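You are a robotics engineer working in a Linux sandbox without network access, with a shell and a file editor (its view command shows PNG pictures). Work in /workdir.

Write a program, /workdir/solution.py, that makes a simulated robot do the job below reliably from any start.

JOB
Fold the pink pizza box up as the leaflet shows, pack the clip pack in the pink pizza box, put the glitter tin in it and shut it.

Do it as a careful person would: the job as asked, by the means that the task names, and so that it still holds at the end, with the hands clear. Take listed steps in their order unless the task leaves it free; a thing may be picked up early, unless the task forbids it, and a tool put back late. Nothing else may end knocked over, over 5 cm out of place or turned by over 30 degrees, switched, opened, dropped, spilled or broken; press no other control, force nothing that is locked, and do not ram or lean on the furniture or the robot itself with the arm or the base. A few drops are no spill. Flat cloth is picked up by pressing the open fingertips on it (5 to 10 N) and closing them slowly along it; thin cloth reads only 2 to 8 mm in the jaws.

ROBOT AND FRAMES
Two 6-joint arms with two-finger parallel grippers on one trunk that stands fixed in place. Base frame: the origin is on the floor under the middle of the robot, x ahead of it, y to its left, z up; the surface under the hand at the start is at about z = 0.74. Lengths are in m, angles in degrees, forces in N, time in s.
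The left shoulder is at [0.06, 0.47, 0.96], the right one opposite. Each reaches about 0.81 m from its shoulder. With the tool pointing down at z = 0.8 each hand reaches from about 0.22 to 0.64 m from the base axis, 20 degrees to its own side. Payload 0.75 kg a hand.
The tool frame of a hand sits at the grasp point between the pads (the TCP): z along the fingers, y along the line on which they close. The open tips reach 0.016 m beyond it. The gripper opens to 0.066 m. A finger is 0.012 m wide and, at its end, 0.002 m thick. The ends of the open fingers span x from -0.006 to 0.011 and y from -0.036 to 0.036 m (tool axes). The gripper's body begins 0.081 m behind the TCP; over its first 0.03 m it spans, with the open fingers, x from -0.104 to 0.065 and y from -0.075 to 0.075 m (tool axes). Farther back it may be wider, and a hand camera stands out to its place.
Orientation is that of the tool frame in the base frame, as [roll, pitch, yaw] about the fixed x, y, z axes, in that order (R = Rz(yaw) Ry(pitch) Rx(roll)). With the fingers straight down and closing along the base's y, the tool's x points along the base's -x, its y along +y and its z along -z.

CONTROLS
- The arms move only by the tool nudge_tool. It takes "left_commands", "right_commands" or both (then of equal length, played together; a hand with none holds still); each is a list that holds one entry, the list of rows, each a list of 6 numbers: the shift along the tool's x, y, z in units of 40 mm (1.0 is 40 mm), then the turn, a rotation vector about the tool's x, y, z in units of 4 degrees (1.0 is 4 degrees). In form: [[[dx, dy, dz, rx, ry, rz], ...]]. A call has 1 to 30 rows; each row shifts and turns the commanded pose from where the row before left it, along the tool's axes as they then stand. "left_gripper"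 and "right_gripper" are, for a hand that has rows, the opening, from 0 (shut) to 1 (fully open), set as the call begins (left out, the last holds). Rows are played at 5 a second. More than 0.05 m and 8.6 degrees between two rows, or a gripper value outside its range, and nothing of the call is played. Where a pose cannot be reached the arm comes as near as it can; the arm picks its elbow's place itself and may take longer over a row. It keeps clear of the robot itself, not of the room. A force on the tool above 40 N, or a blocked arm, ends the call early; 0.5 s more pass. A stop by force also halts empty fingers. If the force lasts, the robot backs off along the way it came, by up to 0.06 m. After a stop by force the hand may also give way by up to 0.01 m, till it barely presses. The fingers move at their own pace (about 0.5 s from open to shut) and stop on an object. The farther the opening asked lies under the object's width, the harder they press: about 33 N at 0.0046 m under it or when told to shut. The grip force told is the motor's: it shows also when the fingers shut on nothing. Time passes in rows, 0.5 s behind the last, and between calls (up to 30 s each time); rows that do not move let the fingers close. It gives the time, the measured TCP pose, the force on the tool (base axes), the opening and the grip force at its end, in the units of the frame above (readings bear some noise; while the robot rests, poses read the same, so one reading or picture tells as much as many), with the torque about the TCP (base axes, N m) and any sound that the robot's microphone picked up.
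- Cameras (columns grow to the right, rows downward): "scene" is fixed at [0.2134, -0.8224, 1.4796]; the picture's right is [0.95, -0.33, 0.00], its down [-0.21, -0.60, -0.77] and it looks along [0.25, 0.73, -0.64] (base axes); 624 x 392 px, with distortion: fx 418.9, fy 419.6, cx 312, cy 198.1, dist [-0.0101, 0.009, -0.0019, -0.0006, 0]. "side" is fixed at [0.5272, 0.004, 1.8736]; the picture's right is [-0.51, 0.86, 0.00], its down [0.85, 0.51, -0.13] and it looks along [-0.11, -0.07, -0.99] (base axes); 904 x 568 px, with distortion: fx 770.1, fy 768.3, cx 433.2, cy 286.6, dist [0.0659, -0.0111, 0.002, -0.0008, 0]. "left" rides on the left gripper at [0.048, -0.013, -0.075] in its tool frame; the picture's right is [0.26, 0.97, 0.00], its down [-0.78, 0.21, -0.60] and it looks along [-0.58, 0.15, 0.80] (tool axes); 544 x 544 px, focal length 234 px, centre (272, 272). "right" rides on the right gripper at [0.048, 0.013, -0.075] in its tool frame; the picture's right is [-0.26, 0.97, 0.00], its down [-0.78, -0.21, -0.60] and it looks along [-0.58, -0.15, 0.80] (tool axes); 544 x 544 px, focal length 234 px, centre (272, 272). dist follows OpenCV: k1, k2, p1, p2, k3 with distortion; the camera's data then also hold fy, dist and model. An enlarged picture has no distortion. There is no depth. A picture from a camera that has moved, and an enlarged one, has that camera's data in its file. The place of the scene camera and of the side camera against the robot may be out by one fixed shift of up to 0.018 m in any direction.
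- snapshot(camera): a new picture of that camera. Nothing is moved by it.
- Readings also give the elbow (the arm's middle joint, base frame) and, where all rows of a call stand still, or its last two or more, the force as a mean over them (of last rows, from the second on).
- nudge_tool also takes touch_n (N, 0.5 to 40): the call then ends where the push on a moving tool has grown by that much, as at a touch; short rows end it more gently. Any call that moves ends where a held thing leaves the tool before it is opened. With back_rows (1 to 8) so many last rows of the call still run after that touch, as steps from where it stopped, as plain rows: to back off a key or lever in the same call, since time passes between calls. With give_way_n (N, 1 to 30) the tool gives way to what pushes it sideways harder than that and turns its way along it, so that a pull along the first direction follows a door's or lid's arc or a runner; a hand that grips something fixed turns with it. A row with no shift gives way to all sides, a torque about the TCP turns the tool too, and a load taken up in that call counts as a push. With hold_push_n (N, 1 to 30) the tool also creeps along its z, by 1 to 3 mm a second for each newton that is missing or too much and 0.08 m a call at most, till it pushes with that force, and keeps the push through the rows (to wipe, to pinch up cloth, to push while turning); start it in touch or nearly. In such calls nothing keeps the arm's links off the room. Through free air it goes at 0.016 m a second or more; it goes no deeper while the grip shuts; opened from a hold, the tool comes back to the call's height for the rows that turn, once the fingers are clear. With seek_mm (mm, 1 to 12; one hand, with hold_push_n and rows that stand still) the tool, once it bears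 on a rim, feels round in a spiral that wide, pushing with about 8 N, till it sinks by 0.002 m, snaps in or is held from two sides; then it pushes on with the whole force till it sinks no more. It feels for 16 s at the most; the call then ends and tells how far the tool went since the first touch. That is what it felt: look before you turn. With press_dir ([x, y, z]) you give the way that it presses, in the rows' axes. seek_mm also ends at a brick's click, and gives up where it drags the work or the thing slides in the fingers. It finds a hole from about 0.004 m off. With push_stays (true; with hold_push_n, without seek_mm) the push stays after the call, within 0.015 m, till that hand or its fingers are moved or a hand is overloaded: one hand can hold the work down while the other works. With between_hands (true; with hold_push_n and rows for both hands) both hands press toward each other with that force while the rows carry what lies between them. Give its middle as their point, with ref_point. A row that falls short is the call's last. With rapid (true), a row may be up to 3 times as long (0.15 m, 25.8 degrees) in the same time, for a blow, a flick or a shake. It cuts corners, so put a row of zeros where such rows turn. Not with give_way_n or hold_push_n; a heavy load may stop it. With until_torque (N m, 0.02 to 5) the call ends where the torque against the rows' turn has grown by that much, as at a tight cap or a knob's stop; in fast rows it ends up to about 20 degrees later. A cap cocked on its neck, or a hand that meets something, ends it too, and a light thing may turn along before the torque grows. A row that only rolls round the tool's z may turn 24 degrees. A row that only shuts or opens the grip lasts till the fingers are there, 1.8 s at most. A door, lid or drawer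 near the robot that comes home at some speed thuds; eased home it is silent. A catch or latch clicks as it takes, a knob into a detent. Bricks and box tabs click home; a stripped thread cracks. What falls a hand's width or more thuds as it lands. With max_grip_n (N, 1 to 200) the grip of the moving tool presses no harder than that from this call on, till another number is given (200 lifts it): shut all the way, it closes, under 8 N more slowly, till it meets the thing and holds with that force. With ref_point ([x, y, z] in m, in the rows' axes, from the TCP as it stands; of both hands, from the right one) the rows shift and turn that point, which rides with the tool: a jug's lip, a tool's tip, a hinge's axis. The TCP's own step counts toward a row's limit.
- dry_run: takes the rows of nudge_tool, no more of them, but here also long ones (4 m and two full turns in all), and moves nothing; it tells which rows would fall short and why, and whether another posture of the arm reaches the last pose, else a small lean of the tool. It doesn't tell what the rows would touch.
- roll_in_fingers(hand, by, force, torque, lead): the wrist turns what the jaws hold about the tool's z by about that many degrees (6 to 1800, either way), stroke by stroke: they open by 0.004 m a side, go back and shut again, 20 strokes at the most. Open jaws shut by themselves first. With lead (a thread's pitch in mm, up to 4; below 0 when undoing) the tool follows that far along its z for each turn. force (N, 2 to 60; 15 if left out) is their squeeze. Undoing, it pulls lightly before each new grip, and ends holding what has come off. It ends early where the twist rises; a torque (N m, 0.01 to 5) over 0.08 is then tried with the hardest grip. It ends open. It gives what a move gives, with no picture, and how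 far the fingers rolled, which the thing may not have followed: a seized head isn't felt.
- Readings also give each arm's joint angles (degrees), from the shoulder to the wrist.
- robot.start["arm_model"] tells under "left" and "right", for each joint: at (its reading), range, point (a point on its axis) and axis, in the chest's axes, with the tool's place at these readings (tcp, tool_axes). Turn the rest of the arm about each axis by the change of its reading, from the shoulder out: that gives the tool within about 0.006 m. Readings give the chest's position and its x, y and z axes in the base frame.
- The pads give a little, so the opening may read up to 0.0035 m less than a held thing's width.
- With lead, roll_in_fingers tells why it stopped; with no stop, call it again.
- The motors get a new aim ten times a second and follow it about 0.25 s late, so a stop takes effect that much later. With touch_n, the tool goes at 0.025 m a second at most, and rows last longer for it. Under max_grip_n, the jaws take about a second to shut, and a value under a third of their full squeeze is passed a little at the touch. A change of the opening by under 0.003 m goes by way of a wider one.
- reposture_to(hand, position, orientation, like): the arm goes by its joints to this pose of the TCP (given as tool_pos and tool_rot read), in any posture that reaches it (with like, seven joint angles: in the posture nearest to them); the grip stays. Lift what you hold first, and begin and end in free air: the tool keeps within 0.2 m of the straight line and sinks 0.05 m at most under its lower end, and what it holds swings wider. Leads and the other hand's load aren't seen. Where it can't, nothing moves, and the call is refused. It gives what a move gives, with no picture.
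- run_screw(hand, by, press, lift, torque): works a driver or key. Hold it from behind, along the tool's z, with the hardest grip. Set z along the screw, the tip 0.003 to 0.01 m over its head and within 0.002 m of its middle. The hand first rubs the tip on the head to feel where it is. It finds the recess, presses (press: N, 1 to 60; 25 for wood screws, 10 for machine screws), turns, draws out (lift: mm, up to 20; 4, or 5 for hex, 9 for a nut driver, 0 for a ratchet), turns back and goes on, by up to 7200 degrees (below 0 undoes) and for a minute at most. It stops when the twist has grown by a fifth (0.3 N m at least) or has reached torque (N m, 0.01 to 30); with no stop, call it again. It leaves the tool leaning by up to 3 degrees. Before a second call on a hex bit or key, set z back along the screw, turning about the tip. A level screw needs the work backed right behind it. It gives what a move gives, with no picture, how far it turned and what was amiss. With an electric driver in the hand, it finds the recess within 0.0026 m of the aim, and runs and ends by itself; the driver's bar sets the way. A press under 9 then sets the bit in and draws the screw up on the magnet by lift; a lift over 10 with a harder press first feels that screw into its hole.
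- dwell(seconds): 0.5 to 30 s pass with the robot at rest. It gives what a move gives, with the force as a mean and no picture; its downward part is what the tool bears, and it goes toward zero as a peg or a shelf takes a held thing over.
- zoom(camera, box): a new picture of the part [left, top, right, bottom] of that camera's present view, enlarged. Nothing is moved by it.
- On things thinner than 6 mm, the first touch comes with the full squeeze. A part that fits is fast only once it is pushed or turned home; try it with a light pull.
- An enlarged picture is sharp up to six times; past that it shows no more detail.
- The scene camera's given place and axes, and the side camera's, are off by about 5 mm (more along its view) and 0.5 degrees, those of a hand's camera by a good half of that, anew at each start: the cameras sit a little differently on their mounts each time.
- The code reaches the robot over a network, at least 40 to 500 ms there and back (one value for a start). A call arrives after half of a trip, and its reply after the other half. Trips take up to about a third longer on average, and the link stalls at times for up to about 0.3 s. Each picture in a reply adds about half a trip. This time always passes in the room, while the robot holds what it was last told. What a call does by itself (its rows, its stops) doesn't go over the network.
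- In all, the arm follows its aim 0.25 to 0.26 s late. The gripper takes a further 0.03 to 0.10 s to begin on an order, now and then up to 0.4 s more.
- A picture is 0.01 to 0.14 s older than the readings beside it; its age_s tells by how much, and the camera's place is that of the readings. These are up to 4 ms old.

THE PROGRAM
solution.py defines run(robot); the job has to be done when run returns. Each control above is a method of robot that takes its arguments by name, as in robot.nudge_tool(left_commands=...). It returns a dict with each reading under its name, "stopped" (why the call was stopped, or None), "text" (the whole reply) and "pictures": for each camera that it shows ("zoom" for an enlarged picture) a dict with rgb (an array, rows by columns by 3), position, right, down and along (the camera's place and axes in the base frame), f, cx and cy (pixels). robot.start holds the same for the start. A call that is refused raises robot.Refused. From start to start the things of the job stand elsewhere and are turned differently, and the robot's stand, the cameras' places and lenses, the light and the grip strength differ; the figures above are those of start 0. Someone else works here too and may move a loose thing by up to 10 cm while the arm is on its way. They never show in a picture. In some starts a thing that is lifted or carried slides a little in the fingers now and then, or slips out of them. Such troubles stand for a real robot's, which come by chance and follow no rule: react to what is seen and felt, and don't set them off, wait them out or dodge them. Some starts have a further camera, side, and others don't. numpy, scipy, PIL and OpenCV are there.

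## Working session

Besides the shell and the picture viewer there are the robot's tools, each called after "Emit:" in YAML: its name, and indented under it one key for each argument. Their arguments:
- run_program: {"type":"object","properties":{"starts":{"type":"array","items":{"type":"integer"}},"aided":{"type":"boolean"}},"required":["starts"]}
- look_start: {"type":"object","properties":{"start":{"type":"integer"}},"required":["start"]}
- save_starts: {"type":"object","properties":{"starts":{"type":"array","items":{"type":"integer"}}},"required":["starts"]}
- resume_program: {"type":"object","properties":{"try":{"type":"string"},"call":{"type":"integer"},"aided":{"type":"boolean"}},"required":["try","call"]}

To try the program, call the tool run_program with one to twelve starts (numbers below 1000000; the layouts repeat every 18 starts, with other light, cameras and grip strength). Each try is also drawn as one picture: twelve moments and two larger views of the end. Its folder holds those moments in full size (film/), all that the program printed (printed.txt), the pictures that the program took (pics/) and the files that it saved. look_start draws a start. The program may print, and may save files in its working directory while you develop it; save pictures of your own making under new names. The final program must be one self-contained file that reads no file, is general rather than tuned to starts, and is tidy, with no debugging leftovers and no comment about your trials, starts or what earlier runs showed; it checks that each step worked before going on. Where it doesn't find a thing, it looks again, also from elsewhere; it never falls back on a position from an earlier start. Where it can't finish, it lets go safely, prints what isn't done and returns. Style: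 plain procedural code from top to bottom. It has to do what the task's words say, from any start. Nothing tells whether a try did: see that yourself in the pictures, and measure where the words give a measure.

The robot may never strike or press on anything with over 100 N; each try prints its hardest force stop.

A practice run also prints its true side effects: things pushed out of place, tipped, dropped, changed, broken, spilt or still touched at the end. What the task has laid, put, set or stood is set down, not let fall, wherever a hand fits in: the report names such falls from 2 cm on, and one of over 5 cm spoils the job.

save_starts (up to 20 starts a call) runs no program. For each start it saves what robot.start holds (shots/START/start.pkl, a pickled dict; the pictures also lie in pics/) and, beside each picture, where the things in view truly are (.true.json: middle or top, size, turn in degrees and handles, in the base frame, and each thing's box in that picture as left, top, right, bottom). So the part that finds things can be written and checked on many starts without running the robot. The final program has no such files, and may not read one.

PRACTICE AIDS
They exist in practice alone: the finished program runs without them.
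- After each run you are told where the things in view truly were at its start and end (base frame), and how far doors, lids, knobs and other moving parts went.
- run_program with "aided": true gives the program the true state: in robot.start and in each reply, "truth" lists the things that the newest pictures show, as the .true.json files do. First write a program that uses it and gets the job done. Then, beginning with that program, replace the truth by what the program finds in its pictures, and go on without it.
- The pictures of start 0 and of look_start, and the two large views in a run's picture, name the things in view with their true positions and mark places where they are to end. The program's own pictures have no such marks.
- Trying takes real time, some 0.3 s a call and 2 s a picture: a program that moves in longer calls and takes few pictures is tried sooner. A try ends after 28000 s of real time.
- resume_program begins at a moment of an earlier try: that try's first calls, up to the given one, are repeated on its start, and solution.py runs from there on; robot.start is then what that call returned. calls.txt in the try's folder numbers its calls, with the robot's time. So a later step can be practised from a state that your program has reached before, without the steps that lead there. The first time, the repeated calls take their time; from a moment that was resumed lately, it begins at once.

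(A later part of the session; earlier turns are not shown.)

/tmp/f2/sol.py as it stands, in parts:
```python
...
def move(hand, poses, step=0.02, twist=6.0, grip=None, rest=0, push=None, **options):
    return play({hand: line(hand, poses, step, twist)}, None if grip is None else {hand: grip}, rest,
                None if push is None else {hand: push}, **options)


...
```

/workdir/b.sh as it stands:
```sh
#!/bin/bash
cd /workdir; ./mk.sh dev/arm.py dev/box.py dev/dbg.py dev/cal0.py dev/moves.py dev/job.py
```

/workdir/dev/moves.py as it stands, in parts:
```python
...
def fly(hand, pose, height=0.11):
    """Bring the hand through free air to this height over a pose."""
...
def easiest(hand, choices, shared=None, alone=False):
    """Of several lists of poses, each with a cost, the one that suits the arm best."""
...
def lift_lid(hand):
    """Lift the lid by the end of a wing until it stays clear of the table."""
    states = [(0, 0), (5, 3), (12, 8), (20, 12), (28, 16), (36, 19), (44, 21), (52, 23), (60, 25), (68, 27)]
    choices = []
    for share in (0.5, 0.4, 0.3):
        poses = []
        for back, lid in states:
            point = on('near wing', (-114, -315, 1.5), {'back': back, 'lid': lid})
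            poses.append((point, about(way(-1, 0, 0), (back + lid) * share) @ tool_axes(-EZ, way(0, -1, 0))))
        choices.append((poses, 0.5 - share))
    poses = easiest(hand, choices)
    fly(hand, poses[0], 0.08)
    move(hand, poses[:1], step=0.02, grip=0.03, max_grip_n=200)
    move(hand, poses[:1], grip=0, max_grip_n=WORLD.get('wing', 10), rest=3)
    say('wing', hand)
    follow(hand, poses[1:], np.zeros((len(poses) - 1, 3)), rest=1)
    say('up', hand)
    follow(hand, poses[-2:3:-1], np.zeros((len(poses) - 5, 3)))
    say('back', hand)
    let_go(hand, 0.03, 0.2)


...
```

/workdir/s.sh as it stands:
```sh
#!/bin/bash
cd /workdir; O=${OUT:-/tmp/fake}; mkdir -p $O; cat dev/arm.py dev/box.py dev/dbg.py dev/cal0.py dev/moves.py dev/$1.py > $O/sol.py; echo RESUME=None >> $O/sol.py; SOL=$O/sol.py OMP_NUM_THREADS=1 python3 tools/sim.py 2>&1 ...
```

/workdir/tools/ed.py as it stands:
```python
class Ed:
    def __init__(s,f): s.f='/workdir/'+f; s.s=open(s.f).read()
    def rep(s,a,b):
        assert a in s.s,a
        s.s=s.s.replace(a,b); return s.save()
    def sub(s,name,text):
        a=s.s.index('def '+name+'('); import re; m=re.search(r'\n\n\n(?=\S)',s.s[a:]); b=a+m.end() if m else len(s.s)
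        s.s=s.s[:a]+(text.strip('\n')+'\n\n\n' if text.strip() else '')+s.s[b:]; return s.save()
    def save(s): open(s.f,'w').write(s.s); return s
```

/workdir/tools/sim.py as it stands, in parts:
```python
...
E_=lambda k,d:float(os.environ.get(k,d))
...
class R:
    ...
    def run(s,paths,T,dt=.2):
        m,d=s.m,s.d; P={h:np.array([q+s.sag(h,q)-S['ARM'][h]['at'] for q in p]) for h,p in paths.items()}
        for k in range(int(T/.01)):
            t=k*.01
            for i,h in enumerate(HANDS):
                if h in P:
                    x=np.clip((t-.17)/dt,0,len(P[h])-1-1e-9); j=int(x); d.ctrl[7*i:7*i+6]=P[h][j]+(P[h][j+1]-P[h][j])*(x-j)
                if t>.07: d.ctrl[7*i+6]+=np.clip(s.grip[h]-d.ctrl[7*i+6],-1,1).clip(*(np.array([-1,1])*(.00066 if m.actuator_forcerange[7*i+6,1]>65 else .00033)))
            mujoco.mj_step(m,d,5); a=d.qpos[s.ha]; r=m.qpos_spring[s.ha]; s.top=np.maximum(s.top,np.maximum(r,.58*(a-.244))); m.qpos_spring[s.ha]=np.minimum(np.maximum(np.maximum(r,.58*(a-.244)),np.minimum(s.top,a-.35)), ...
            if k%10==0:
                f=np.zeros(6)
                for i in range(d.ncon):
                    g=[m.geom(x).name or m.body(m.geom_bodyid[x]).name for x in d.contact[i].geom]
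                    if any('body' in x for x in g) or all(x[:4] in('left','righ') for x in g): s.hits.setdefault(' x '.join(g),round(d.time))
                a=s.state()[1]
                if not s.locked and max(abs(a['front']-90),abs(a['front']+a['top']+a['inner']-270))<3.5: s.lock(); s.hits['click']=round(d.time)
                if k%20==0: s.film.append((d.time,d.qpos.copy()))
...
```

```bash
cd /workdir && PYTHONPATH=tools python3 - <<'E'
from ed import Ed
e=Ed('dev/moves.py')
e.rep("""        choices.append((poses, 0.5 - share))
    poses = easiest(hand, choices)
    fly(hand, poses[0], 0.08)
    move(hand, poses[:1], step=0.02, grip=0.03""","""        choices += [(poses[:count], 0.5 - share + (10 - count) * 0.25) for count in (8, 9, 10)]
    poses = easiest(hand, choices)
    fly(hand, poses[0], 0.08)
    move(hand, poses[:1], step=0.02, grip=0.03""")
Ed('tools/sim.py').rep("a+.16+.1*(r<.1)","a+E_('REV',.3)")
E
OUT=/tmp/f2 WING=86 FLAP=86 ./s.sh s4 | cut -c1-170; ./b.sh 2>&1 | tail -20 | cut -c1-170
```

```text
CP begin 2
CP place 2
easiest left 2 0.85
grasp   t12 l 0,105,24 e0,2,-6 F-16,25,11 w8.6 far=90 fbe=87 ffe=90 fw=86 flap=86 front=89 inner=90 near=90 nbe=87 nfe=90 nw=86 top=91 B400,-128,-0
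easiest right 7 0.54
wing    t17 r -98,-315,19 e-0,-0,0 F1,-0,10 w2.6  B400,-128,-0
up      t20 r -97,-133,205 e1,-4,1 F-9,-14,1 w2.6 back=61 fbe=88 flap=80 lid=18 nbe=88 nw=89 B401,-126,-0
back    t21 r -98,-253,147 e0,0,-1 F11,7,-1 w2.6 back=30 fbe=87 flap=86 lid=9.8 nbe=87 B401,-127,-0
seen    t24 back=9.9 lid=-0.1 nw=86 B401,-127,-0
easiest right 0 0.24
upright t35 r 1,-98,76 e1,1,2 F-1,-3,-6 w-0.0 back=83 fbe=89 lid=39 nbe=89 B401,-126,-0
seen    t40 back=28 fbe=87 lid=9.1 nbe=87 B398,-127,-0
easiest left 3 1.00
easiest right 0 1.00
lid     t55 r 1,-117,76 e1,-1,1 F-2,-2,-5 w-0.0 back=71 fbe=89 lid=32 nbe=89 top=89 B398,-124,-0
lid     t56 r -1,-97,75 e-1,2,0 F-2,-3,-6 w-0.0 back=84 lid=37 B397,-124,-1
lid     t57 r -2,-90,72 e-2,2,-1 F-2,-3,-5 w0.0 back=87 lid=44 B396,-124,-1
lid     t58 r -2,-84,71 e-2,1,-2 F-2,-4,-6 w0.0 back=90 fbe=90 fw=87 lid=48 nbe=90 nw=87 B396,-124,-1
lid     t59 r -2,-64,78 e-2,1,-1 F-2,-3,-5 w0.0 lid=56 B398,-124,-0
lid     t60 r -2,-34,85 e-2,1,-2 F-11,-8,5 w-0.0 lid=65 B398,-124,-0
lid     t62 r -1,0,91 e-1,-0,-2 F-12,-9,3 w-0.0 lid=70 B398,-124,-0
lid     t63 r -2,37,95 e-2,1,-2 F-12,-10,3 w-0.0 lid=73 B398,-124,-0
guide   t67 l 0,94,67 e0,3,-5 F-13,16,3 w0.0 back=87 flap=105 lid=77 B399,-125,-0
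in      t69 r 2,40,72 e2,-2,-0 F-10,-10,10 w0.0 flap=95 lid=86 B401,-128,-1
press   t72 r -1,48,50 e-1,-5,-6 F-11,-12,16 w-0.0 back=90 fbe=92 flap=89 lid=91 nbe=92 B400,-124,-0
free    t74 r 1,54,123 e1,1,3 F-2,-2,-6 w-0.0 back=86 fbe=89 flap=86 lid=70 nbe=89 B400,-122,-0
CP back 43
 sim t=76 calls=43 real 26s {'table x rightbody8': 29}
 end front=89 top=89 inner=90 back=86 lid=70 flap=86 far=90 ffe=90 fbe=89 fw=88 near=90 nfe=90 nbe=89 nw=88
  stroke:621>crease>far_side hands 29
  stroke:613>crease>far_side hands 30
  stroke:623>crease>far_side hands 30
  fold_ear:738>front_ears hands 24
  fold_ear:740>front_ears hands 26
  fly:514>grasp_wall>grasp_side>front_ears hands 23
  fold_ear:737>front_ears left leaflet -7
  raise_front:766>front_up left table 27
  raise_front:768>front_up left table 25
  slide:919>front_up right card 7
  slide:920>front_up right card 7
  rise:505>roll_front>front_roll hands 26
  rise:505>fly>park>front_roll hands 26
  raise_back:882>back_up right card 2
  raise_back:883>back_up right card 1
  raise_back:885>back_up right card 2
  shut_lid:893>shut right card 1
  shut_lid:896>shut right card 1
  shut_lid:901>shut hands 28
  shut_lid:903>shut hands 30
```

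Emit:
run_program:
  starts: [1,2,5,6,15,17]
  aided: true

```text
start 1: the program crashed; ended at 176 s after 129 calls; force stops 1, the hardest at 40 N; side effects: gift box inner is still touched; picture: runs/030_start1/film.png
truly, at the start (base frame, m): pink pizza box middle [0.286, -0.103, 0.741], turned 168.0 degrees; clip pack middle [0.365, 0.237, 0.754], turned 136.0 degrees; pink pizza box inside top [0.286, -0.105, 0.743], turned 168.0 degrees; glitter tin middle [0.459, 0.32, 0.754], turned 122.0 degrees; pink pizza box left side middle [0.41, -0.129, 0.741], turned to 0.0 degrees (shut 90.0, open 0.0); pink pizza box front wall middle [0.313, 0.025, 0.741], turned to -0.0 degrees (shut 90.0, open 0.0); pink pizza box left front ear middle [0.437, 0.001, 0.741], turned to -0.0 degrees (shut 90.0, open 0.0); goods tray middle [0.406, 0.273, 0.745], turned 132.0 degrees; pink pizza box back wall middle [0.259, -0.232, 0.741], turned to -0.0 degrees (shut 90.0, open 0.0); pink pizza box wall top middle [0.319, 0.053, 0.741], turned to -0.0 degrees (shut 90.0, open 0.0); pink pizza box left back ear middle [0.383, -0.257, 0.741], turned to 0.0 degrees (shut 90.0, open 0.0); pink pizza box right side middle [0.163, -0.077, 0.741], turned to 0.0 degrees (shut 90.0, open 0.0); pink pizza box inner wall middle [0.325, 0.079, 0.741], turned to 0.0 degrees (shut 90.0, open 0.0); pink pizza box right front ear middle [0.19, 0.052, 0.741], turned to -0.0 degrees (shut 90.0, open 0.0); pink pizza box lid middle [0.234, -0.355, 0.741], turned to 0.0 degrees (shut 90.0, open 0.0); box leaflet middle [0.676, -0.104, 0.873], turned -100.0 degrees
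truly, at the end (base frame, m): pink pizza box middle [0.348, -0.168, 0.742], turned 175.0 degrees; clip pack middle [0.365, 0.237, 0.754], turned 136.0 degrees; pink pizza box inside top [0.348, -0.169, 0.743], turned 175.0 degrees; glitter tin middle [0.459, 0.32, 0.754], turned 122.0 degrees; pink pizza box inner wall middle [0.366, 0.018, 0.745], turned to 10.4 degrees (shut 90.0, open 0.0); pink pizza box wall top middle [0.363, -0.009, 0.742], turned to -1.7 degrees (shut 90.0, open 0.0); pink pizza box front wall middle [0.361, -0.037, 0.742], turned to -0.3 degrees (shut 90.0, open 0.0); pink pizza box left side middle [0.452, -0.177, 0.766], turned to 84.3 degrees (shut 90.0, open 0.0); pink pizza box left front ear middle [0.468, -0.046, 0.766], turned to -7.5 degrees (shut 90.0, open 0.0); pink pizza box left back ear middle [0.444, -0.308, 0.765], turned to -7.6 degrees (shut 90.0, open 0.0); pink pizza box back wall middle [0.336, -0.298, 0.742], turned to 0.1 degrees (shut 90.0, open 0.0); pink pizza box right front ear middle [0.235, -0.024, 0.742], turned to 0.3 degrees (shut 90.0, open 0.0); pink pizza box left lid wing middle [0.441, -0.438, 0.742], turned to 0.2 degrees (shut 90.0, open 0.0); pink pizza box lid middle [0.325, -0.424, 0.742], turned to 0.0 degrees (shut 90.0, open 0.0); pink pizza box right side middle [0.223, -0.156, 0.742], turned to 0.1 degrees (shut 90.0, open 0.0); pink pizza box right back ear middle [0.211, -0.286, 0.742], turned to 0.1 degrees (shut 90.0, open 0.0)
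truly, parts that move: pink pizza box left side turns from 90 (shut) to 0 (open) degrees: 0 at the start, 0 to 147.1 on the way, 84.3 at the end; pink pizza box front wall turns from 90 (shut) to 0 (open) degrees: -0 at the start, -0.3 to -0 on the way, -0.3 at the end; pink pizza box left front ear turns from 90 (shut) to 0 (open) degrees: -0 at the start, -25.8 to 0.1 on the way, -7.5 at the end; pink pizza box back wall turns from 90 (shut) to 0 (open) degrees: -0 at the start, -0.1 to 0.2 on the way, 0.1 at the end; pink pizza box wall top turns from 90 (shut) to 0 (open) degrees: -0 at the start, -1.7 to 9 on the way, -1.7 at the end; pink pizza box left back ear turns from 90 (shut) to 0 (open) degrees: 0 at the start, -26.2 to 0.1 on the way, -7.6 at the end; pink pizza box right side turns from 90 (shut) to 0 (open) degrees: 0 at the start, 0 to 0.1 on the way, 0.1 at the end; pink pizza box inner wall turns from 90 (shut) to 0 (open) degrees: 0 at the start, 0 to 38.7 on the way, 10.4 at the end
Traceback (most recent call last):
  File "solution.py", line 990, in run
    stages(robot,[begin,place,far_side,near_side,front_ears,front_up,front_roll,back_ears,wings,back_up,goods,shut])
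    ~~~~~~^^^^^^^^^^^^^^^^^^^^^^^^^^^^^^^^^^^^^^^^^^^^^^^^^^^^^^^^^^^^^^^^^^^^^^^^^^^^^^^^^^^^^^^^^^^^^^^^^^^^^^^^^^
  File "solution.py", line 405, in stages
    for f in fs: f(); checkpoint(f.__name__)
                 ~^^
  File "solution.py", line 956, in near_side
    slide('left',[.395,-.14,0],16); look('right'); say('tow'); crease('right','near',-60,81)
                                                               ~~~~~~^^^^^^^^^^^^^^^^^^^^^^^
  File "solution.py", line 640, in crease
    best = easiest(hand, choices)
  File "solution.py", line 707, in easiest
    raise GiveUp('the %s hand cannot reach the box' % hand)
<run_path>.GiveUp: the right hand cannot reach the box

start 2: the program crashed; ended at 155 s after 111 calls; force stops 0; side effects: none; picture: runs/030_start2/film.png
truly, at the start (base frame, m): pink pizza box middle [0.368, -0.097, 0.741], turned 177.0 degrees; clip pack middle [0.38, 0.23, 0.754], turned -146.0 degrees; pink pizza box inside top [0.368, -0.099, 0.743], turned 177.0 degrees; glitter tin middle [0.318, 0.338, 0.754], turned -160.0 degrees; pink pizza box right side middle [0.242, -0.091, 0.741], turned to 0.0 degrees (shut 90.0, open 0.0); pink pizza box back wall middle [0.362, -0.228, 0.741], turned to -0.0 degrees (shut 90.0, open 0.0); goods tray middle [0.353, 0.278, 0.745], turned -150.0 degrees; pink pizza box right back ear middle [0.236, -0.222, 0.741], turned to 0.0 degrees (shut 90.0, open 0.0); pink pizza box front wall middle [0.374, 0.034, 0.741], turned to -0.0 degrees (shut 90.0, open 0.0); pink pizza box left side middle [0.494, -0.103, 0.741], turned to 0.0 degrees (shut 90.0, open 0.0); pink pizza box inner wall middle [0.377, 0.089, 0.741], turned to 0.0 degrees (shut 90.0, open 0.0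); pink pizza box right front ear middle [0.248, 0.041, 0.741], turned to -0.0 degrees (shut 90.0, open 0.0); pink pizza box wall top middle [0.375, 0.062, 0.741], turned to -0.0 degrees (shut 90.0, open 0.0); pink pizza box left back ear middle [0.488, -0.234, 0.741], turned to 0.0 degrees (shut 90.0, open 0.0); pink pizza box left front ear middle [0.5, 0.029, 0.741], turned to -0.0 degrees (shut 90.0, open 0.0); pink pizza box lid middle [0.356, -0.354, 0.741], turned to 0.0 degrees (shut 90.0, open 0.0)
truly, at the end (base frame, m): pink pizza box middle [0.343, -0.163, 0.742], turned 171.0 degrees; clip pack middle [0.38, 0.23, 0.754], turned -146.0 degrees; pink pizza box inside top [0.343, -0.164, 0.743], turned 171.0 degrees; glitter tin middle [0.318, 0.338, 0.754], turned -160.0 degrees; pink pizza box wall top middle [0.368, -0.005, 0.742], turned to -1.1 degrees (shut 90.0, open 0.0); pink pizza box inner wall middle [0.372, 0.021, 0.747], turned to 13.5 degrees (shut 90.0, open 0.0); pink pizza box front wall middle [0.364, -0.033, 0.742], turned to -0.1 degrees (shut 90.0, open 0.0); pink pizza box left side middle [0.446, -0.179, 0.766], turned to 84.9 degrees (shut 90.0, open 0.0); pink pizza box left front ear middle [0.47, -0.049, 0.766], turned to -7.7 degrees (shut 90.0, open 0.0); pink pizza box left back ear middle [0.429, -0.308, 0.766], turned to -7.9 degrees (shut 90.0, open 0.0); pink pizza box back wall middle [0.323, -0.292, 0.741], turned to 0.1 degrees (shut 90.0, open 0.0); pink pizza box right front ear middle [0.24, -0.012, 0.742], turned to 0.1 degrees (shut 90.0, open 0.0); pink pizza box left lid wing middle [0.417, -0.438, 0.742], turned to 0.1 degrees (shut 90.0, open 0.0); pink pizza box lid middle [0.303, -0.417, 0.741], turned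 to 0.0 degrees (shut 90.0, open 0.0); pink pizza box right side middle [0.219, -0.143, 0.742], turned to 0.2 degrees (shut 90.0, open 0.0); pink pizza box right back ear middle [0.198, -0.272, 0.742], turned to 0.1 degrees (shut 90.0, open 0.0)
truly, parts that move: pink pizza box right side turns from 90 (shut) to 0 (open) degrees: 0 at the start, 0 to 0.2 on the way, 0.2 at the end; pink pizza box back wall turns from 90 (shut) to 0 (open) degrees: -0 at the start, -0 to 0.2 on the way, 0.1 at the end; pink pizza box right back ear turns from 90 (shut) to 0 (open) degrees: 0 at the start, 0 to 0.1 on the way, 0.1 at the end; pink pizza box front wall turns from 90 (shut) to 0 (open) degrees: -0 at the start, -0.3 to 0.1 on the way, -0.1 at the end; pink pizza box left side turns from 90 (shut) to 0 (open) degrees: 0 at the start, 0 to 147.6 on the way, 84.9 at the end; pink pizza box inner wall turns from 90 (shut) to 0 (open) degrees: 0 at the start, 0 to 41.2 on the way, 13.5 at the end; pink pizza box right front ear turns from 90 (shut) to 0 (open) degrees: -0 at the start, -0 to 0.1 on the way, 0.1 at the end; pink pizza box wall top turns from 90 (shut) to 0 (open) degrees: -0 at the start, -1.1 to 8.6 on the way, -1.1 at the end
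Traceback (most recent call last):
  File "solution.py", line 990, in run
    stages(robot,[begin,place,far_side,near_side,front_ears,front_up,front_roll,back_ears,wings,back_up,goods,shut])
    ~~~~~~^^^^^^^^^^^^^^^^^^^^^^^^^^^^^^^^^^^^^^^^^^^^^^^^^^^^^^^^^^^^^^^^^^^^^^^^^^^^^^^^^^^^^^^^^^^^^^^^^^^^^^^^^^
  File "solution.py", line 405, in stages
    for f in fs: f(); checkpoint(f.__name__)
                 ~^^
  File "solution.py", line 956, in near_side
    slide('left',[.395,-.14,0],16); look('right'); say('tow'); crease('right','near',-60,81)
                                                               ~~~~~~^^^^^^^^^^^^^^^^^^^^^^^
  File "solution.py", line 640, in crease
    best = easiest(hand, choices)
  File "solution.py", line 707, in easiest
    raise GiveUp('the %s hand cannot reach the box' % hand)
<run_path>.GiveUp: the right hand cannot reach the box

start 5: the program crashed; ended at 278 s after 190 calls; force stops 2, the hardest at 40 N; side effects: none; picture: runs/030_start5/film.png
truly, at the start (base frame, m): pink pizza box middle [0.357, -0.105, 0.741], turned -175.0 degrees; clip pack middle [0.447, 0.214, 0.754], turned 115.0 degrees; pink pizza box inside top [0.357, -0.106, 0.743], turned -175.0 degrees; glitter tin middle [0.564, 0.258, 0.754], turned 101.0 degrees; pink pizza box right side middle [0.231, -0.116, 0.741], turned to 0.0 degrees (shut 90.0, open 0.0); pink pizza box inner wall middle [0.339, 0.081, 0.741], turned to 0.0 degrees (shut 90.0, open 0.0); pink pizza box right front ear middle [0.219, 0.016, 0.741], turned to -0.0 degrees (shut 90.0, open 0.0); pink pizza box wall top middle [0.342, 0.054, 0.741], turned to -0.0 degrees (shut 90.0, open 0.0); pink pizza box front wall middle [0.345, 0.026, 0.741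], turned to -0.0 degrees (shut 90.0, open 0.0); pink pizza box right back ear middle [0.244, -0.246, 0.741], turned to 0.0 degrees (shut 90.0, open 0.0); pink pizza box back wall middle [0.369, -0.235, 0.741], turned to -0.0 degrees (shut 90.0, open 0.0); pink pizza box left front ear middle [0.47, 0.039, 0.741], turned to -0.0 degrees (shut 90.0, open 0.0); pink pizza box left side middle [0.482, -0.093, 0.741], turned to 0.0 degrees (shut 90.0, open 0.0); goods tray middle [0.499, 0.234, 0.745], turned 111.0 degrees; pink pizza box left back ear middle [0.494, -0.223, 0.741], turned to 0.0 degrees (shut 90.0, open 0.0); pink pizza box right lid wing middle [0.265, -0.375, 0.741], turned to 0.0 degrees (shut 90.0, open 0.0)
truly, at the end (base frame, m): pink pizza box middle [0.385, -0.149, 0.741], turned 177.0 degrees; clip pack middle [0.447, 0.214, 0.754], turned 115.0 degrees; pink pizza box inside top [0.384, -0.151, 0.743], turned 177.0 degrees; glitter tin middle [0.564, 0.258, 0.754], turned 101.0 degrees; pink pizza box right side middle [0.259, -0.143, 0.742], turned to 0.1 degrees (shut 90.0, open 0.0); pink pizza box back wall middle [0.378, -0.28, 0.741], turned to 0.0 degrees (shut 90.0, open 0.0); pink pizza box right back ear middle [0.252, -0.273, 0.742], turned to 0.3 degrees (shut 90.0, open 0.0); pink pizza box front wall middle [0.391, -0.02, 0.75], turned to 19.6 degrees (shut 90.0, open 0.0); pink pizza box left side middle [0.488, -0.155, 0.766], turned to 84.5 degrees (shut 90.0, open 0.0); pink pizza box right front ear middle [0.266, -0.01, 0.742], turned to 1.1 degrees (shut 90.0, open 0.0); pink pizza box left front ear middle [0.465, -0.046, 0.769], turned to 82.2 degrees (shut 90.0, open 0.0); pink pizza box wall top middle [0.393, 0.007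, 0.759], turned to 0.9 degrees (shut 90.0, open 0.0); pink pizza box inner wall middle [0.394, 0.029, 0.775], turned to 17.7 degrees (shut 90.0, open 0.0); pink pizza box left back ear middle [0.485, -0.285, 0.765], turned to -7.7 degrees (shut 90.0, open 0.0); goods tray middle [0.499, 0.234, 0.745], turned 111.0 degrees; pink pizza box lid middle [0.371, -0.406, 0.741], turned to -0.0 degrees (shut 90.0, open 0.0)
truly, parts that move: pink pizza box right side turns from 90 (shut) to 0 (open) degrees: 0 at the start, -0.2 to 0.1 on the way, 0.1 at the end; pink pizza box inner wall turns from 90 (shut) to 0 (open) degrees: 0 at the start, 0 to 39.8 on the way, 17.7 at the end; pink pizza box right front ear turns from 90 (shut) to 0 (open) degrees: -0 at the start, -0 to 1.8 on the way, 1.1 at the end; pink pizza box wall top turns from 90 (shut) to 0 (open) degrees: -0 at the start, -0.7 to 10.8 on the way, 0.9 at the end; pink pizza box front wall turns from 90 (shut) to 0 (open) degrees: -0 at the start, -0.3 to 19.6 on the way, 19.6 at the end; pink pizza box right back ear turns from 90 (shut) to 0 (open) degrees: 0 at the start, 0 to 0.3 on the way, 0.3 at the end; pink pizza box back wall turns from 90 (shut) to 0 (open) degrees: -0 at the start, -0.2 to 0.2 on the way, 0 at the end; pink pizza box left front ear turns from 90 (shut) to 0 (open) degrees: -0 at the start, -24.9 to 159.8 on the way, 82.2 at the end
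Traceback (most recent call last):
  File "solution.py", line 990, in run
    stages(robot,[begin,place,far_side,near_side,front_ears,front_up,front_roll,back_ears,wings,back_up,goods,shut])
    ~~~~~~^^^^^^^^^^^^^^^^^^^^^^^^^^^^^^^^^^^^^^^^^^^^^^^^^^^^^^^^^^^^^^^^^^^^^^^^^^^^^^^^^^^^^^^^^^^^^^^^^^^^^^^^^^
  File "solution.py", line 405, in stages
    for f in fs: f(); checkpoint(f.__name__)
                 ~^^
  File "solution.py", line 966, in front_roll
    roll_front('left'); park('right'); look('left',expect={'front':90,'top':90,'inner':90,'far':90,'near':90,'far front ear':90,'near front ear':90}); say('seen','left')
    ~~~~~~~~~~^^^^^^^^
  File "solution.py", line 787, in roll_front
    poses = easiest(hand, choices)
  File "solution.py", line 707, in easiest
    raise GiveUp('the %s hand cannot reach the box' % hand)
<run_path>.GiveUp: the left hand cannot reach the box

start 6: the program crashed; ended at 284 s after 212 calls; force stops 0; side effects: none; picture: runs/030_start6/film.png
truly, at the start (base frame, m): pink pizza box middle [0.311, -0.076, 0.741], turned -157.0 degrees; clip pack middle [0.344, 0.34, 0.754], turned 58.0 degrees; pink pizza box inside top [0.311, -0.077, 0.743], turned -157.0 degrees; glitter tin middle [0.445, 0.266, 0.754], turned 44.0 degrees; goods tray middle [0.388, 0.308, 0.745], turned 54.0 degrees; pink pizza box front wall middle [0.259, 0.045, 0.741], turned to -0.0 degrees (shut 90.0, open 0.0); pink pizza box wall top middle [0.248, 0.071, 0.741], turned to -0.0 degrees (shut 90.0, open 0.0); pink pizza box inner wall middle [0.237, 0.096, 0.741], turned to 0.0 degrees (shut 90.0, open 0.0); pink pizza box left front ear middle [0.374, 0.096, 0.741], turned to -0.0 degrees (shut 90.0, open 0.0); pink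 pizza box left side middle [0.427, -0.026, 0.741], turned to 0.0 degrees (shut 90.0, open 0.0); pink pizza box right side middle [0.195, -0.125, 0.741], turned to 0.0 degrees (shut 90.0, open 0.0); pink pizza box back wall middle [0.363, -0.196, 0.741], turned to -0.0 degrees (shut 90.0, open 0.0); pink pizza box left back ear middle [0.478, -0.146, 0.741], turned to 0.0 degrees (shut 90.0, open 0.0); pink pizza box right back ear middle [0.247, -0.245, 0.741], turned to 0.0 degrees (shut 90.0, open 0.0)
truly, at the end (base frame, m): pink pizza box middle [0.331, -0.109, 0.741], turned -179.0 degrees; clip pack middle [0.344, 0.34, 0.754], turned 58.0 degrees; pink pizza box inside top [0.331, -0.111, 0.743], turned -179.0 degrees; glitter tin middle [0.445, 0.266, 0.754], turned 44.0 degrees; pink pizza box inner wall middle [0.328, 0.017, 0.813], turned to 20.2 degrees (shut 90.0, open 0.0); pink pizza box wall top middle [0.328, 0.024, 0.786], turned to 30.1 degrees (shut 90.0, open 0.0); pink pizza box front wall middle [0.329, 0.011, 0.762], turned to 57.5 degrees (shut 90.0, open 0.0); pink pizza box left front ear middle [0.414, -0.004, 0.776], turned to 89.8 degrees (shut 90.0, open 0.0); pink pizza box right front ear middle [0.202, 0.021, 0.742], turned to 0.0 degrees (shut 90.0, open 0.0); pink pizza box left side middle [0.442, -0.107, 0.764], turned to 65.8 degrees (shut 90.0, open 0.0); pink pizza box lid middle [0.335, -0.366, 0.742], turned to -0.0 degrees (shut 90.0, open 0.0); pink pizza box lid flap middle [0.337, -0.488, 0.742], turned to 0.3 degrees (shut 90.0, open 0.0); pink pizza box right side middle [0.204, -0.111, 0.742], turned to 0.1 degrees (shut 90.0, open 0.0); pink pizza box right lid wing middle [0.219, -0.372, 0.742], turned to 0.2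 degrees (shut 90.0, open 0.0); pink pizza box left lid wing middle [0.451, -0.368, 0.742], turned to 0.2 degrees (shut 90.0, open 0.0); pink pizza box back wall middle [0.333, -0.24, 0.742], turned to 0.0 degrees (shut 90.0, open 0.0)
truly, parts that move: pink pizza box front wall turns from 90 (shut) to 0 (open) degrees: -0 at the start, -0.3 to 109.1 on the way, 57.5 at the end; pink pizza box wall top turns from 90 (shut) to 0 (open) degrees: -0 at the start, -0.9 to 62.7 on the way, 30.1 at the end; pink pizza box inner wall turns from 90 (shut) to 0 (open) degrees: 0 at the start, 0 to 40.4 on the way, 20.2 at the end; pink pizza box left front ear turns from 90 (shut) to 0 (open) degrees: -0 at the start, -19.2 to 164.8 on the way, 89.8 at the end; pink pizza box left side turns from 90 (shut) to 0 (open) degrees: 0 at the start, 0 to 144.6 on the way, 65.8 at the end; pink pizza box right side turns from 90 (shut) to 0 (open) degrees: 0 at the start, -0.1 to 0.1 on the way, 0.1 at the end; pink pizza box back wall turns from 90 (shut) to 0 (open) degrees: -0 at the start, -0.1 to 0.2 on the way, 0 at the end; pink pizza box left back ear turns from 90 (shut) to 0 (open) degrees: 0 at the start, -19.6 to 0.1 on the way, -4.3 at the end
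Traceback (most recent call last):
  File "solution.py", line 990, in run
    stages(robot,[begin,place,far_side,near_side,front_ears,front_up,front_roll,back_ears,wings,back_up,goods,shut])
    ~~~~~~^^^^^^^^^^^^^^^^^^^^^^^^^^^^^^^^^^^^^^^^^^^^^^^^^^^^^^^^^^^^^^^^^^^^^^^^^^^^^^^^^^^^^^^^^^^^^^^^^^^^^^^^^^
  File "solution.py", line 405, in stages
    for f in fs: f(); checkpoint(f.__name__)
                 ~^^
  File "solution.py", line 967, in front_roll
    if BOX['angles']['front']<80: raise GiveUp('front')
                                  ^^^^^^^^^^^^^^^^^^^^^
<run_path>.GiveUp: front

start 15: the program crashed; ended at 89 s after 52 calls; force stops 0; side effects: gift box front is still touched; gift box inner is still touched; picture: runs/030_start15/film.png
truly, at the start (base frame, m): pink pizza box middle [0.416, -0.098, 0.741], turned 167.0 degrees; clip pack middle [0.368, 0.289, 0.754], turned 97.0 degrees; pink pizza box inside top [0.416, -0.1, 0.743], turned 167.0 degrees; glitter tin middle [0.492, 0.296, 0.754], turned 83.0 degrees; pink pizza box right side middle [0.293, -0.07, 0.741], turned to 0.0 degrees (shut 90.0, open 0.0); pink pizza box right front ear middle [0.323, 0.059, 0.741], turned to -0.0 degrees (shut 90.0, open 0.0); pink pizza box front wall middle [0.446, 0.029, 0.741], turned to -0.0 degrees (shut 90.0, open 0.0); pink pizza box wall top middle [0.452, 0.057, 0.741], turned to -0.0 degrees (shut 90.0, open 0.0); pink pizza box inner wall middle [0.458, 0.083, 0.741], turned to 0.0 degrees (shut 90.0, open 0.0); goods tray middle [0.423, 0.292, 0.745], turned 93.0 degrees; pink pizza box right back ear middle [0.264, -0.198, 0.741], turned to 0.0 degrees (shut 90.0, open 0.0); pink pizza box back wall middle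 [0.387, -0.226, 0.741], turned to -0.0 degrees (shut 90.0, open 0.0); pink pizza box left side middle [0.539, -0.127, 0.741], turned to 0.0 degrees (shut 90.0, open 0.0); pink pizza box left front ear middle [0.569, 0.002, 0.741], turned to -0.0 degrees (shut 90.0, open 0.0); pink pizza box left back ear middle [0.51, -0.254, 0.741], turned to 0.0 degrees (shut 90.0, open 0.0); pink pizza box right lid wing middle [0.245, -0.326, 0.741], turned to 0.0 degrees (shut 90.0, open 0.0)
truly, at the end (base frame, m): pink pizza box middle [0.361, -0.148, 0.742], turned 178.0 degrees; clip pack middle [0.368, 0.289, 0.754], turned 97.0 degrees; pink pizza box inside top [0.361, -0.15, 0.743], turned 178.0 degrees; glitter tin middle [0.492, 0.296, 0.754], turned 83.0 degrees; pink pizza box inner wall middle [0.367, 0.038, 0.742], turned to -0.0 degrees (shut 90.0, open 0.0); pink pizza box wall top middle [0.366, 0.011, 0.741], turned to 1.4 degrees (shut 90.0, open 0.0); pink pizza box front wall middle [0.365, -0.017, 0.741], turned to -0.2 degrees (shut 90.0, open 0.0); pink pizza box right front ear middle [0.239, -0.012, 0.742], turned to 0.0 degrees (shut 90.0, open 0.0); pink pizza box left front ear middle [0.491, -0.02, 0.742], turned to 0.0 degrees (shut 90.0, open 0.0); pink pizza box right side middle [0.235, -0.144, 0.742], turned to 0.1 degrees (shut 90.0, open 0.0); goods tray middle [0.423, 0.292, 0.745], turned 93.0 degrees; pink pizza box left side middle [0.487, -0.152, 0.742], turned to 0.1 degrees (shut 90.0, open 0.0); pink pizza box back wall middle [0.357, -0.279, 0.742], turned to -0.0 degrees (shut 90.0, open 0.0); pink pizza box right back ear middle [0.231, -0.275, 0.742], turned to 0.0 degrees (shut 90.0, open 0.0); pink pizza box left back ear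 middle [0.483, -0.283, 0.742], turned to -0.0 degrees (shut 90.0, open 0.0); box leaflet middle [0.739, -0.017, 0.873], turned -85.0 degrees
truly, parts that move: pink pizza box right side turns from 90 (shut) to 0 (open) degrees: 0 at the start, 0 to 0.1 on the way, 0.1 at the end; pink pizza box right front ear turns from 90 (shut) to 0 (open) degrees: -0 at the start, -0 to -0 on the way, 0 at the end; pink pizza box front wall turns from 90 (shut) to 0 (open) degrees: -0 at the start, -0.2 to -0 on the way, -0.2 at the end; pink pizza box wall top turns from 90 (shut) to 0 (open) degrees: -0 at the start, -0 to 1.4 on the way, 1.4 at the end; pink pizza box inner wall turns from 90 (shut) to 0 (open) degrees: 0 at the start, 0 to 0 on the way, -0 at the end; pink pizza box right back ear turns from 90 (shut) to 0 (open) degrees: 0 at the start, 0 to 0 on the way, 0 at the end; pink pizza box back wall turns from 90 (shut) to 0 (open) degrees: -0 at the start, -0.1 to -0 on the way, -0 at the end; pink pizza box left side turns from 90 (shut) to 0 (open) degrees: 0 at the start, 0 to 0.1 on the way, 0.1 at the end
Traceback (most recent call last):
  File "solution.py", line 990, in run
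    stages(robot,[begin,place,far_side,near_side,front_ears,front_up,front_roll,back_ears,wings,back_up,goods,shut])
    ~~~~~~^^^^^^^^^^^^^^^^^^^^^^^^^^^^^^^^^^^^^^^^^^^^^^^^^^^^^^^^^^^^^^^^^^^^^^^^^^^^^^^^^^^^^^^^^^^^^^^^^^^^^^^^^^
  File "solution.py", line 405, in stages
    for f in fs: f(); checkpoint(f.__name__)
                 ~^^
  File "solution.py", line 954, in far_side
    park('left'); crease('right','inner',-40,10); park('right'); look('right'); pin('left',0,130); crease('right','far',-60,81)
                  ~~~~~~^^^^^^^^^^^^^^^^^^^^^^^^
  File "solution.py", line 654, in crease
    expected = max(expected, set_after(stroke(hand, at(*place, 0), out, R, length, rest, min(176, goal / 0.58 + 32), press - 4 * (rest > 12), depths.pop(0) * (rest < 5))))
                                       ~~~~~~^^^^^^^^^^^^^^^^^^^^^^^^^^^^^^^^^^^^^^^^^^^^^^^^^^^^^^^^^^^^^^^^^^^^^^^^^^^^^^^^^^^^^^^^^^^^^^^^^^^^^^^^^^^^^^^^^^^^^^^^^^^^
  File "solution.py", line 613, in stroke
    if not move(hand, poses, twist=8.4, grip=min(ARM[hand]['grip'], steps[end, 2] + shift - 0.006), max_grip_n=12 if rest < 5 else 15):
           ~~~~^^^^^^^^^^^^^^^^^^^^^^^^^^^^^^^^^^^^^^^^^^^^^^^^^^^^^^^^^^^^^^^^^^^^^^^^^^^^^^^^^^^^^^^^^^^^^^^^^^^^^^^^^^^^^^^^^^^^^^^
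  File "solution.py", line 267, in move
    return play({hand: line(hand, poses, step, twist)}, None if grip is None else {hand: grip}, rest,
                       ~~~~^^^^^^^^^^^^^^^^^^^^^^^^^^
  File "solution.py", line 205, in line
    raise GiveUp('the %s hand cannot reach %s' % (hand, np.round(p2, 3)))
<run_path>.GiveUp: the right hand cannot reach [0.3 0.  0.7]

start 17: the program crashed; ended at 58 s after 42 calls; force stops 0; side effects: gift box front is still touched; gift box inner is still touched; picture: runs/030_start17/film.png
truly, at the start (base frame, m): pink pizza box middle [0.391, -0.077, 0.741], turned 179.0 degrees; clip pack middle [0.44, 0.299, 0.754], turned -63.0 degrees; pink pizza box inside top [0.391, -0.079, 0.743], turned 179.0 degrees; glitter tin middle [0.325, 0.251, 0.754], turned -77.0 degrees; pink pizza box right side middle [0.265, -0.076, 0.741], turned to 0.0 degrees (shut 90.0, open 0.0); pink pizza box front wall middle [0.392, 0.054, 0.741], turned to -0.0 degrees (shut 90.0, open 0.0); pink pizza box right front ear middle [0.266, 0.056, 0.741], turned to -0.0 degrees (shut 90.0, open 0.0); pink pizza box back wall middle [0.39, -0.208, 0.741], turned to -0.0 degrees (shut 90.0, open 0.0); pink pizza box wall top middle [0.392, 0.082, 0.741], turned to -0.0 degrees (shut 90.0, open 0.0); pink pizza box right back ear middle [0.264, -0.207, 0.741], turned to 0.0 degrees (shut 90.0, open 0.0); pink pizza box left side middle [0.517, -0.078, 0.741], turned to 0.0 degrees (shut 90.0, open 0.0); pink pizza box inner wall middle [0.392, 0.109, 0.741], turned to 0.0 degrees (shut 90.0, open 0.0); goods tray middle [0.39, 0.278, 0.745], turned -67.0 degrees; pink pizza box left front ear middle [0.518, 0.054, 0.741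], turned to -0.0 degrees (shut 90.0, open 0.0); pink pizza box left back ear middle [0.516, -0.209, 0.741], turned to 0.0 degrees (shut 90.0, open 0.0); pink pizza box lid middle [0.389, -0.334, 0.741], turned to 0.0 degrees (shut 90.0, open 0.0)
truly, at the end (base frame, m): pink pizza box middle [0.366, -0.143, 0.742], turned 180.0 degrees; clip pack middle [0.44, 0.299, 0.754], turned -63.0 degrees; pink pizza box inside top [0.366, -0.144, 0.743], turned 180.0 degrees; glitter tin middle [0.325, 0.251, 0.754], turned -77.0 degrees; pink pizza box inner wall middle [0.367, 0.044, 0.742], turned to 0.1 degrees (shut 90.0, open 0.0); pink pizza box wall top middle [0.367, 0.017, 0.741], turned to 1.6 degrees (shut 90.0, open 0.0); pink pizza box front wall middle [0.367, -0.011, 0.741], turned to -0.2 degrees (shut 90.0, open 0.0); pink pizza box right front ear middle [0.241, -0.009, 0.742], turned to 0.1 degrees (shut 90.0, open 0.0); pink pizza box left front ear middle [0.493, -0.011, 0.742], turned to 0.1 degrees (shut 90.0, open 0.0); pink pizza box right side middle [0.24, -0.142, 0.742], turned to 0.1 degrees (shut 90.0, open 0.0); goods tray middle [0.39, 0.278, 0.745], turned -67.0 degrees; pink pizza box left side middle [0.492, -0.144, 0.742], turned to 0.1 degrees (shut 90.0, open 0.0); pink pizza box back wall middle [0.365, -0.274, 0.742], turned to -0.0 degrees (shut 90.0, open 0.0); pink pizza box right back ear middle [0.239, -0.272, 0.742], turned to 0.0 degrees (shut 90.0, open 0.0); pink pizza box left back ear middle [0.491, -0.274, 0.742], turned to -0.0 degrees (shut 90.0, open 0.0); box leaflet middle [0.711, -0.04, 0.873], turned -79.0 degrees
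truly, parts that move: pink pizza box right side turns from 90 (shut) to 0 (open) degrees: 0 at the start, 0 to 0.1 on the way, 0.1 at the end; pink pizza box front wall turns from 90 (shut) to 0 (open) degrees: -0 at the start, -0.2 to -0 on the way, -0.2 at the end; pink pizza box right front ear turns from 90 (shut) to 0 (open) degrees: -0 at the start, -0 to 0.1 on the way, 0.1 at the end; pink pizza box back wall turns from 90 (shut) to 0 (open) degrees: -0 at the start, -0.1 to -0 on the way, -0 at the end; pink pizza box wall top turns from 90 (shut) to 0 (open) degrees: -0 at the start, -0 to 1.6 on the way, 1.6 at the end; pink pizza box right back ear turns from 90 (shut) to 0 (open) degrees: 0 at the start, 0 to 0 on the way, 0 at the end; pink pizza box left side turns from 90 (shut) to 0 (open) degrees: 0 at the start, 0 to 0.1 on the way, 0.1 at the end; pink pizza box inner wall turns from 90 (shut) to 0 (open) degrees: 0 at the start, 0 to 0.1 on the way, 0.1 at the end
Traceback (most recent call last):
  File "solution.py", line 990, in run
    stages(robot,[begin,place,far_side,near_side,front_ears,front_up,front_roll,back_ears,wings,back_up,goods,shut])
    ~~~~~~^^^^^^^^^^^^^^^^^^^^^^^^^^^^^^^^^^^^^^^^^^^^^^^^^^^^^^^^^^^^^^^^^^^^^^^^^^^^^^^^^^^^^^^^^^^^^^^^^^^^^^^^^^
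  File "solution.py", line 405, in stages
    for f in fs: f(); checkpoint(f.__name__)
                 ~^^
  File "solution.py", line 954, in far_side
    park('left'); crease('right','inner',-40,10); park('right'); look('right'); pin('left',0,130); crease('right','far',-60,81)
                  ~~~~~~^^^^^^^^^^^^^^^^^^^^^^^^
  File "solution.py", line 654, in crease
    expected = max(expected, set_after(stroke(hand, at(*place, 0), out, R, length, rest, min(176, goal / 0.58 + 32), press - 4 * (rest > 12), depths.pop(0) * (rest < 5))))
                                       ~~~~~~^^^^^^^^^^^^^^^^^^^^^^^^^^^^^^^^^^^^^^^^^^^^^^^^^^^^^^^^^^^^^^^^^^^^^^^^^^^^^^^^^^^^^^^^^^^^^^^^^^^^^^^^^^^^^^^^^^^^^^^^^^^^
  File "solution.py", line 613, in stroke
    if not move(hand, poses, twist=8.4, grip=min(ARM[hand]['grip'], steps[end, 2] + shift - 0.006), max_grip_n=12 if rest < 5 else 15):
           ~~~~^^^^^^^^^^^^^^^^^^^^^^^^^^^^^^^^^^^^^^^^^^^^^^^^^^^^^^^^^^^^^^^^^^^^^^^^^^^^^^^^^^^^^^^^^^^^^^^^^^^^^^^^^^^^^^^^^^^^^^^
  File "solution.py", line 267, in move
    return play({hand: line(hand, poses, step, twist)}, None if grip is None else {hand: grip}, rest,
                       ~~~~^^^^^^^^^^^^^^^^^^^^^^^^^^
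  File "solution.py", line 205, in line
    raise GiveUp('the %s hand cannot reach %s' % (hand, np.round(p2, 3)))
<run_path>.GiveUp: the right hand cannot reach [0.3 0.  0.7]
```

```bash
cd /workdir && for s in 1 2 17; do echo == $s; grep -v ' off \[' runs/030_start$s/log.txt | cut -c1-130 | awk 'NR<=22 || /tow|easiest|CP|CUT|SEEN|^\[/' | head -48; done
```

```text
== 1
CP begin 26
easiest left 17 0.79
easiest right 24 0.37
drag    t54 top=1.1 B349,-148,-3 
easiest left 13 0.93
easiest right 16 0.75
CUT stopped in row 3 (right hand): the force on the tool passed its limit at 40 N (the readings are from after the stop); the comm
drag    t66  B352,-150,-2 
CP place 46
easiest right 1 1.00
SEEN    t70 r -44,158,52 e-4,-5,-8 F-1,-4,0 w0.1  B352,-150,-2 
grip54  t75 r -40,183,-0 e0,1,-3 F3,6,23 w56.7  B352,-150,-2 
a38 r32 w53 t77 r -40,180,16 e-0,2,-3 F4,6,23 w50.4 inner=29 top=8.4 B353,-151,-2 
ease    t79 r -44,174,14 e-4,-3,-4 F0,1,0 w39.4 inner=9.0 top=-0.0 B353,-157,-1 
open    t80 r -43,184,12 e-3,-2,-3 F-4,-6,14 w65.7  B354,-158,-1 
SEEN    t81 r -38,198,51 e-0,-0,-3 F-2,-5,-0 w65.6  B354,-158,-1 
grip58  t86 r -42,180,-1 e-2,0,-4 F2,5,24 w61.2 top=1.1 B354,-158,-1 
a50 r33 w55 t88 r -42,176,16 e-2,2,-4 F5,9,20 w50.8 inner=39 top=9.0 B354,-162,-1 
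ease    t89 r -44,172,16 e-4,-1,-2 F2,5,3 w47.1 inner=33 top=7.7 B354,-170,0 
open    t90 r -42,179,12 e-2,-3,-3 F-4,-6,15 w65.5 inner=15 top=-0.2 B354,-172,0 
SEEN    t92 r -39,198,52 e-1,-0,-2 F-2,-4,1 w65.5  B354,-172,0 
easiest left 5 1.00
easiest right 0 1.00
SEEN    t102 r 97,-64,55 e-4,-4,-5 F-3,-1,0 w65.5  B354,-172,0 
SEEN    t113 r 129,-61,52 e-0,-1,-2 F-3,-1,1 w66.2  B353,-172,-1 
SEEN    t124 r 132,-57,54 e0,-1,0 F-4,-2,0 w66.0  B350,-173,-2 
SEEN    t134 r 128,-59,52 e1,-1,-2 F-2,-2,-0 w66.2  B347,-173,-2 
SEEN    t144 r 118,-61,54 e-1,-1,-0 F-3,-2,0 w66.0  B348,-173,-2 
CUT stopped in row 1 (right hand): the held thing left the tool; the commanded pose is now the measured one []
SEEN    t158 r 112,-57,51 e-1,1,-3 F-2,-2,1 w66.0  B345,-174,-3 
SEEN    t172 r 98,-58,51 e1,-0,-3 F-3,-3,1 w65.5  B339,-174,-4 
CP far_side 126
tow     t175 inner=10 top=-1.7 B349,-168,-5 
[-21.8 -12.8  -3.3   6.8  17.4  28.3  39.6  51.1  46.4  38.4] [0.7 1.  1.  1.  1.  1.  1.  1.  1.  1. ] [array([ 59.,  19., 133., 
[-21.8 -12.8  -3.3   6.8  17.4  28.3  39.6  51.1  46.4  38.4] [1. 1. 1. 1. 1. 1. 1. 1. 1. 1.] [array([ 59.,  20., 132.,  -5.,  27.
[-23.1 -14.3  -4.8   5.2  15.6  26.5  37.7  49.1  45.5  37.6] [0.8 1.  1.  1.  1.  1.  1.  1.  1.  1. ] [array([ 56.,  17., 139., 
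[-23.1 -14.3  -4.8   5.2  15.6  26.5  37.7  49.1  45.5  37.6] [0.9 1.  1.  1.  1.  1.  1.  1.  1.  1. ] [array([ 56.,  17., 138., 
[-20.3 -11.5  -2.    8.   18.4  29.3  40.5  51.9  45.5  37.6] [0.3 0.9 1.  1.  1.  1.  1.  1.  1.  1. ] [array([ 61.,  23., 126., 
[-20.3 -11.5  -2.    8.   18.4  29.3  40.5  51.9  45.5  37.6] [1. 1. 1. 1. 1. 1. 1. 1. 1. 1.] [array([ 62.,  23., 125.,  -9.,  38.
== 2
CP begin 26
easiest left 13 0.89
easiest right 12 0.81
drag    t53  B362,-145,-1 
CP place 36
easiest right 1 1.00
SEEN    t58 r -44,159,52 e-4,-4,-8 F-2,-4,-0 w0.0  B362,-145,-1 
grip54  t63 r -41,183,1 e-1,0,-2 F4,9,24 w57.8 top=1.7 B362,-145,-1 
a39 r33 w53 t66 r -41,181,17 e-1,3,-2 F4,8,23 w49.6 inner=31 top=7.2 B362,-146,-1 
ease    t67 r -43,178,17 e-3,2,-0 F2,4,3 w47.1 inner=29 B362,-150,-1 
open    t68 r -41,186,13 e-1,-1,-2 F-4,-6,15 w66.0 inner=11 top=-0.8 B362,-154,-1 
SEEN    t70 r -41,197,52 e-1,-0,-2 F-3,-5,0 w66.1  B362,-154,-1 
grip58  t74 r -41,180,1 e-1,-0,-2 F3,7,24 w60.7 top=1.3 B362,-153,-1 
a50 r32 w55 t76 r -42,175,16 e-2,1,-3 F3,8,17 w49.4 inner=41 top=8.6 B362,-158,-1 
ease    t78 r -44,171,16 e-4,-0,-1 F1,3,3 w45.5 inner=39 B362,-164,0 
open    t79 r -42,179,13 e-2,-3,-2 F-4,-7,17 w65.4 inner=17 top=-0.7 B362,-168,-1 
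SEEN    t80 r -39,199,51 e-1,0,-3 F-2,-5,1 w65.5  B362,-168,-1 
easiest left 5 1.00
easiest right 0 1.00
SEEN    t92 r 97,-63,54 e-5,-3,-6 F-2,-2,0 w65.5 top=0.5 B362,-168,-1 
grip56  t96 r 122,-61,0 e-1,-1,-3 F3,1,25 w58.5  B362,-168,-1 
a38 r33 w55 t99 r 122,-61,16 e4,-1,-3 F13,5,14 w45.4 far=36 B361,-168,-1 
SEEN    t102 r 134,-56,52 e1,0,-2 F-2,-1,1 w66.1  B358,-169,-2 
CUT stopped in row 1 (right hand): the held thing left the tool; the commanded pose is now the measured one []
SEEN    t113 r 129,-58,51 e-0,-3,-3 F-3,-2,0 w65.5  B354,-171,-3 
SEEN    t124 r 133,-55,54 e-0,-1,-0 F-2,-2,0 w65.6  B344,-169,-6 
SEEN    t137 r 119,-58,53 e-1,-1,-1 F-3,-2,1 w66.3  B340,-170,-7 
SEEN    t151 r 94,-58,53 e-0,0,-1 F-2,-2,0 w65.8  B336,-170,-8 
CP far_side 108
tow     t155 inner=14 top=-1.1 B343,-163,-9 
[-29.4 -20.5 -11.   -1.    9.5  20.3  31.5  42.9  46.4  38.4] [0.4 1.  1.  1.  1.  1.  1.  1.  1.  1. ] [array([ 61.,  20., 132., 
[-29.4 -20.5 -11.   -1.    9.5  20.3  31.5  42.9  46.4  38.4] [1. 1. 1. 1. 1. 1. 1. 1. 1. 1.] [array([ 61.,  20., 130.,  -3.,  28.
[-31.7 -22.9 -13.6  -3.6   6.8  17.5  28.6  39.9  45.5  37.6] [0.8 1.  1.  1.  1.  1.  1.  1.  1.  1. ] [array([ 59.,  17., 138., 
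[-31.7 -22.9 -13.6  -3.6   6.8  17.5  28.6  39.9  45.5  37.6] [0.9 1.  1.  1.  1.  1.  1.  1.  1.  1. ] [array([ 59.,  18., 137., 
[-27.  -18.2  -8.8   1.1  11.5  22.3  33.4  44.7  45.5  37.6] [0.1 0.7 1.  1.  1.  1.  1.  1.  1.  1. ] [array([ 63.,  23., 125., 
[-27.  -18.2  -8.8   1.1  11.5  22.3  33.4  44.7  45.5  37.6] [1. 1. 1. 1. 1. 1. 1. 1. 1. 1.] [array([ 63.,  24., 124.,  -6.,  39.
== 17
CP begin 26
easiest left 13 0.81
easiest right 12 0.70
drag    t50 top=1.1 B366,-143,0 
CP place 36
easiest right 1 1.00
SEEN    t54 r -44,158,52 e-4,-4,-8 F-3,-4,1 w0.3  B366,-143,0 
grip54  t58 r -40,183,2 e-0,1,-1 F3,6,26 w58.2  B366,-143,0 
```

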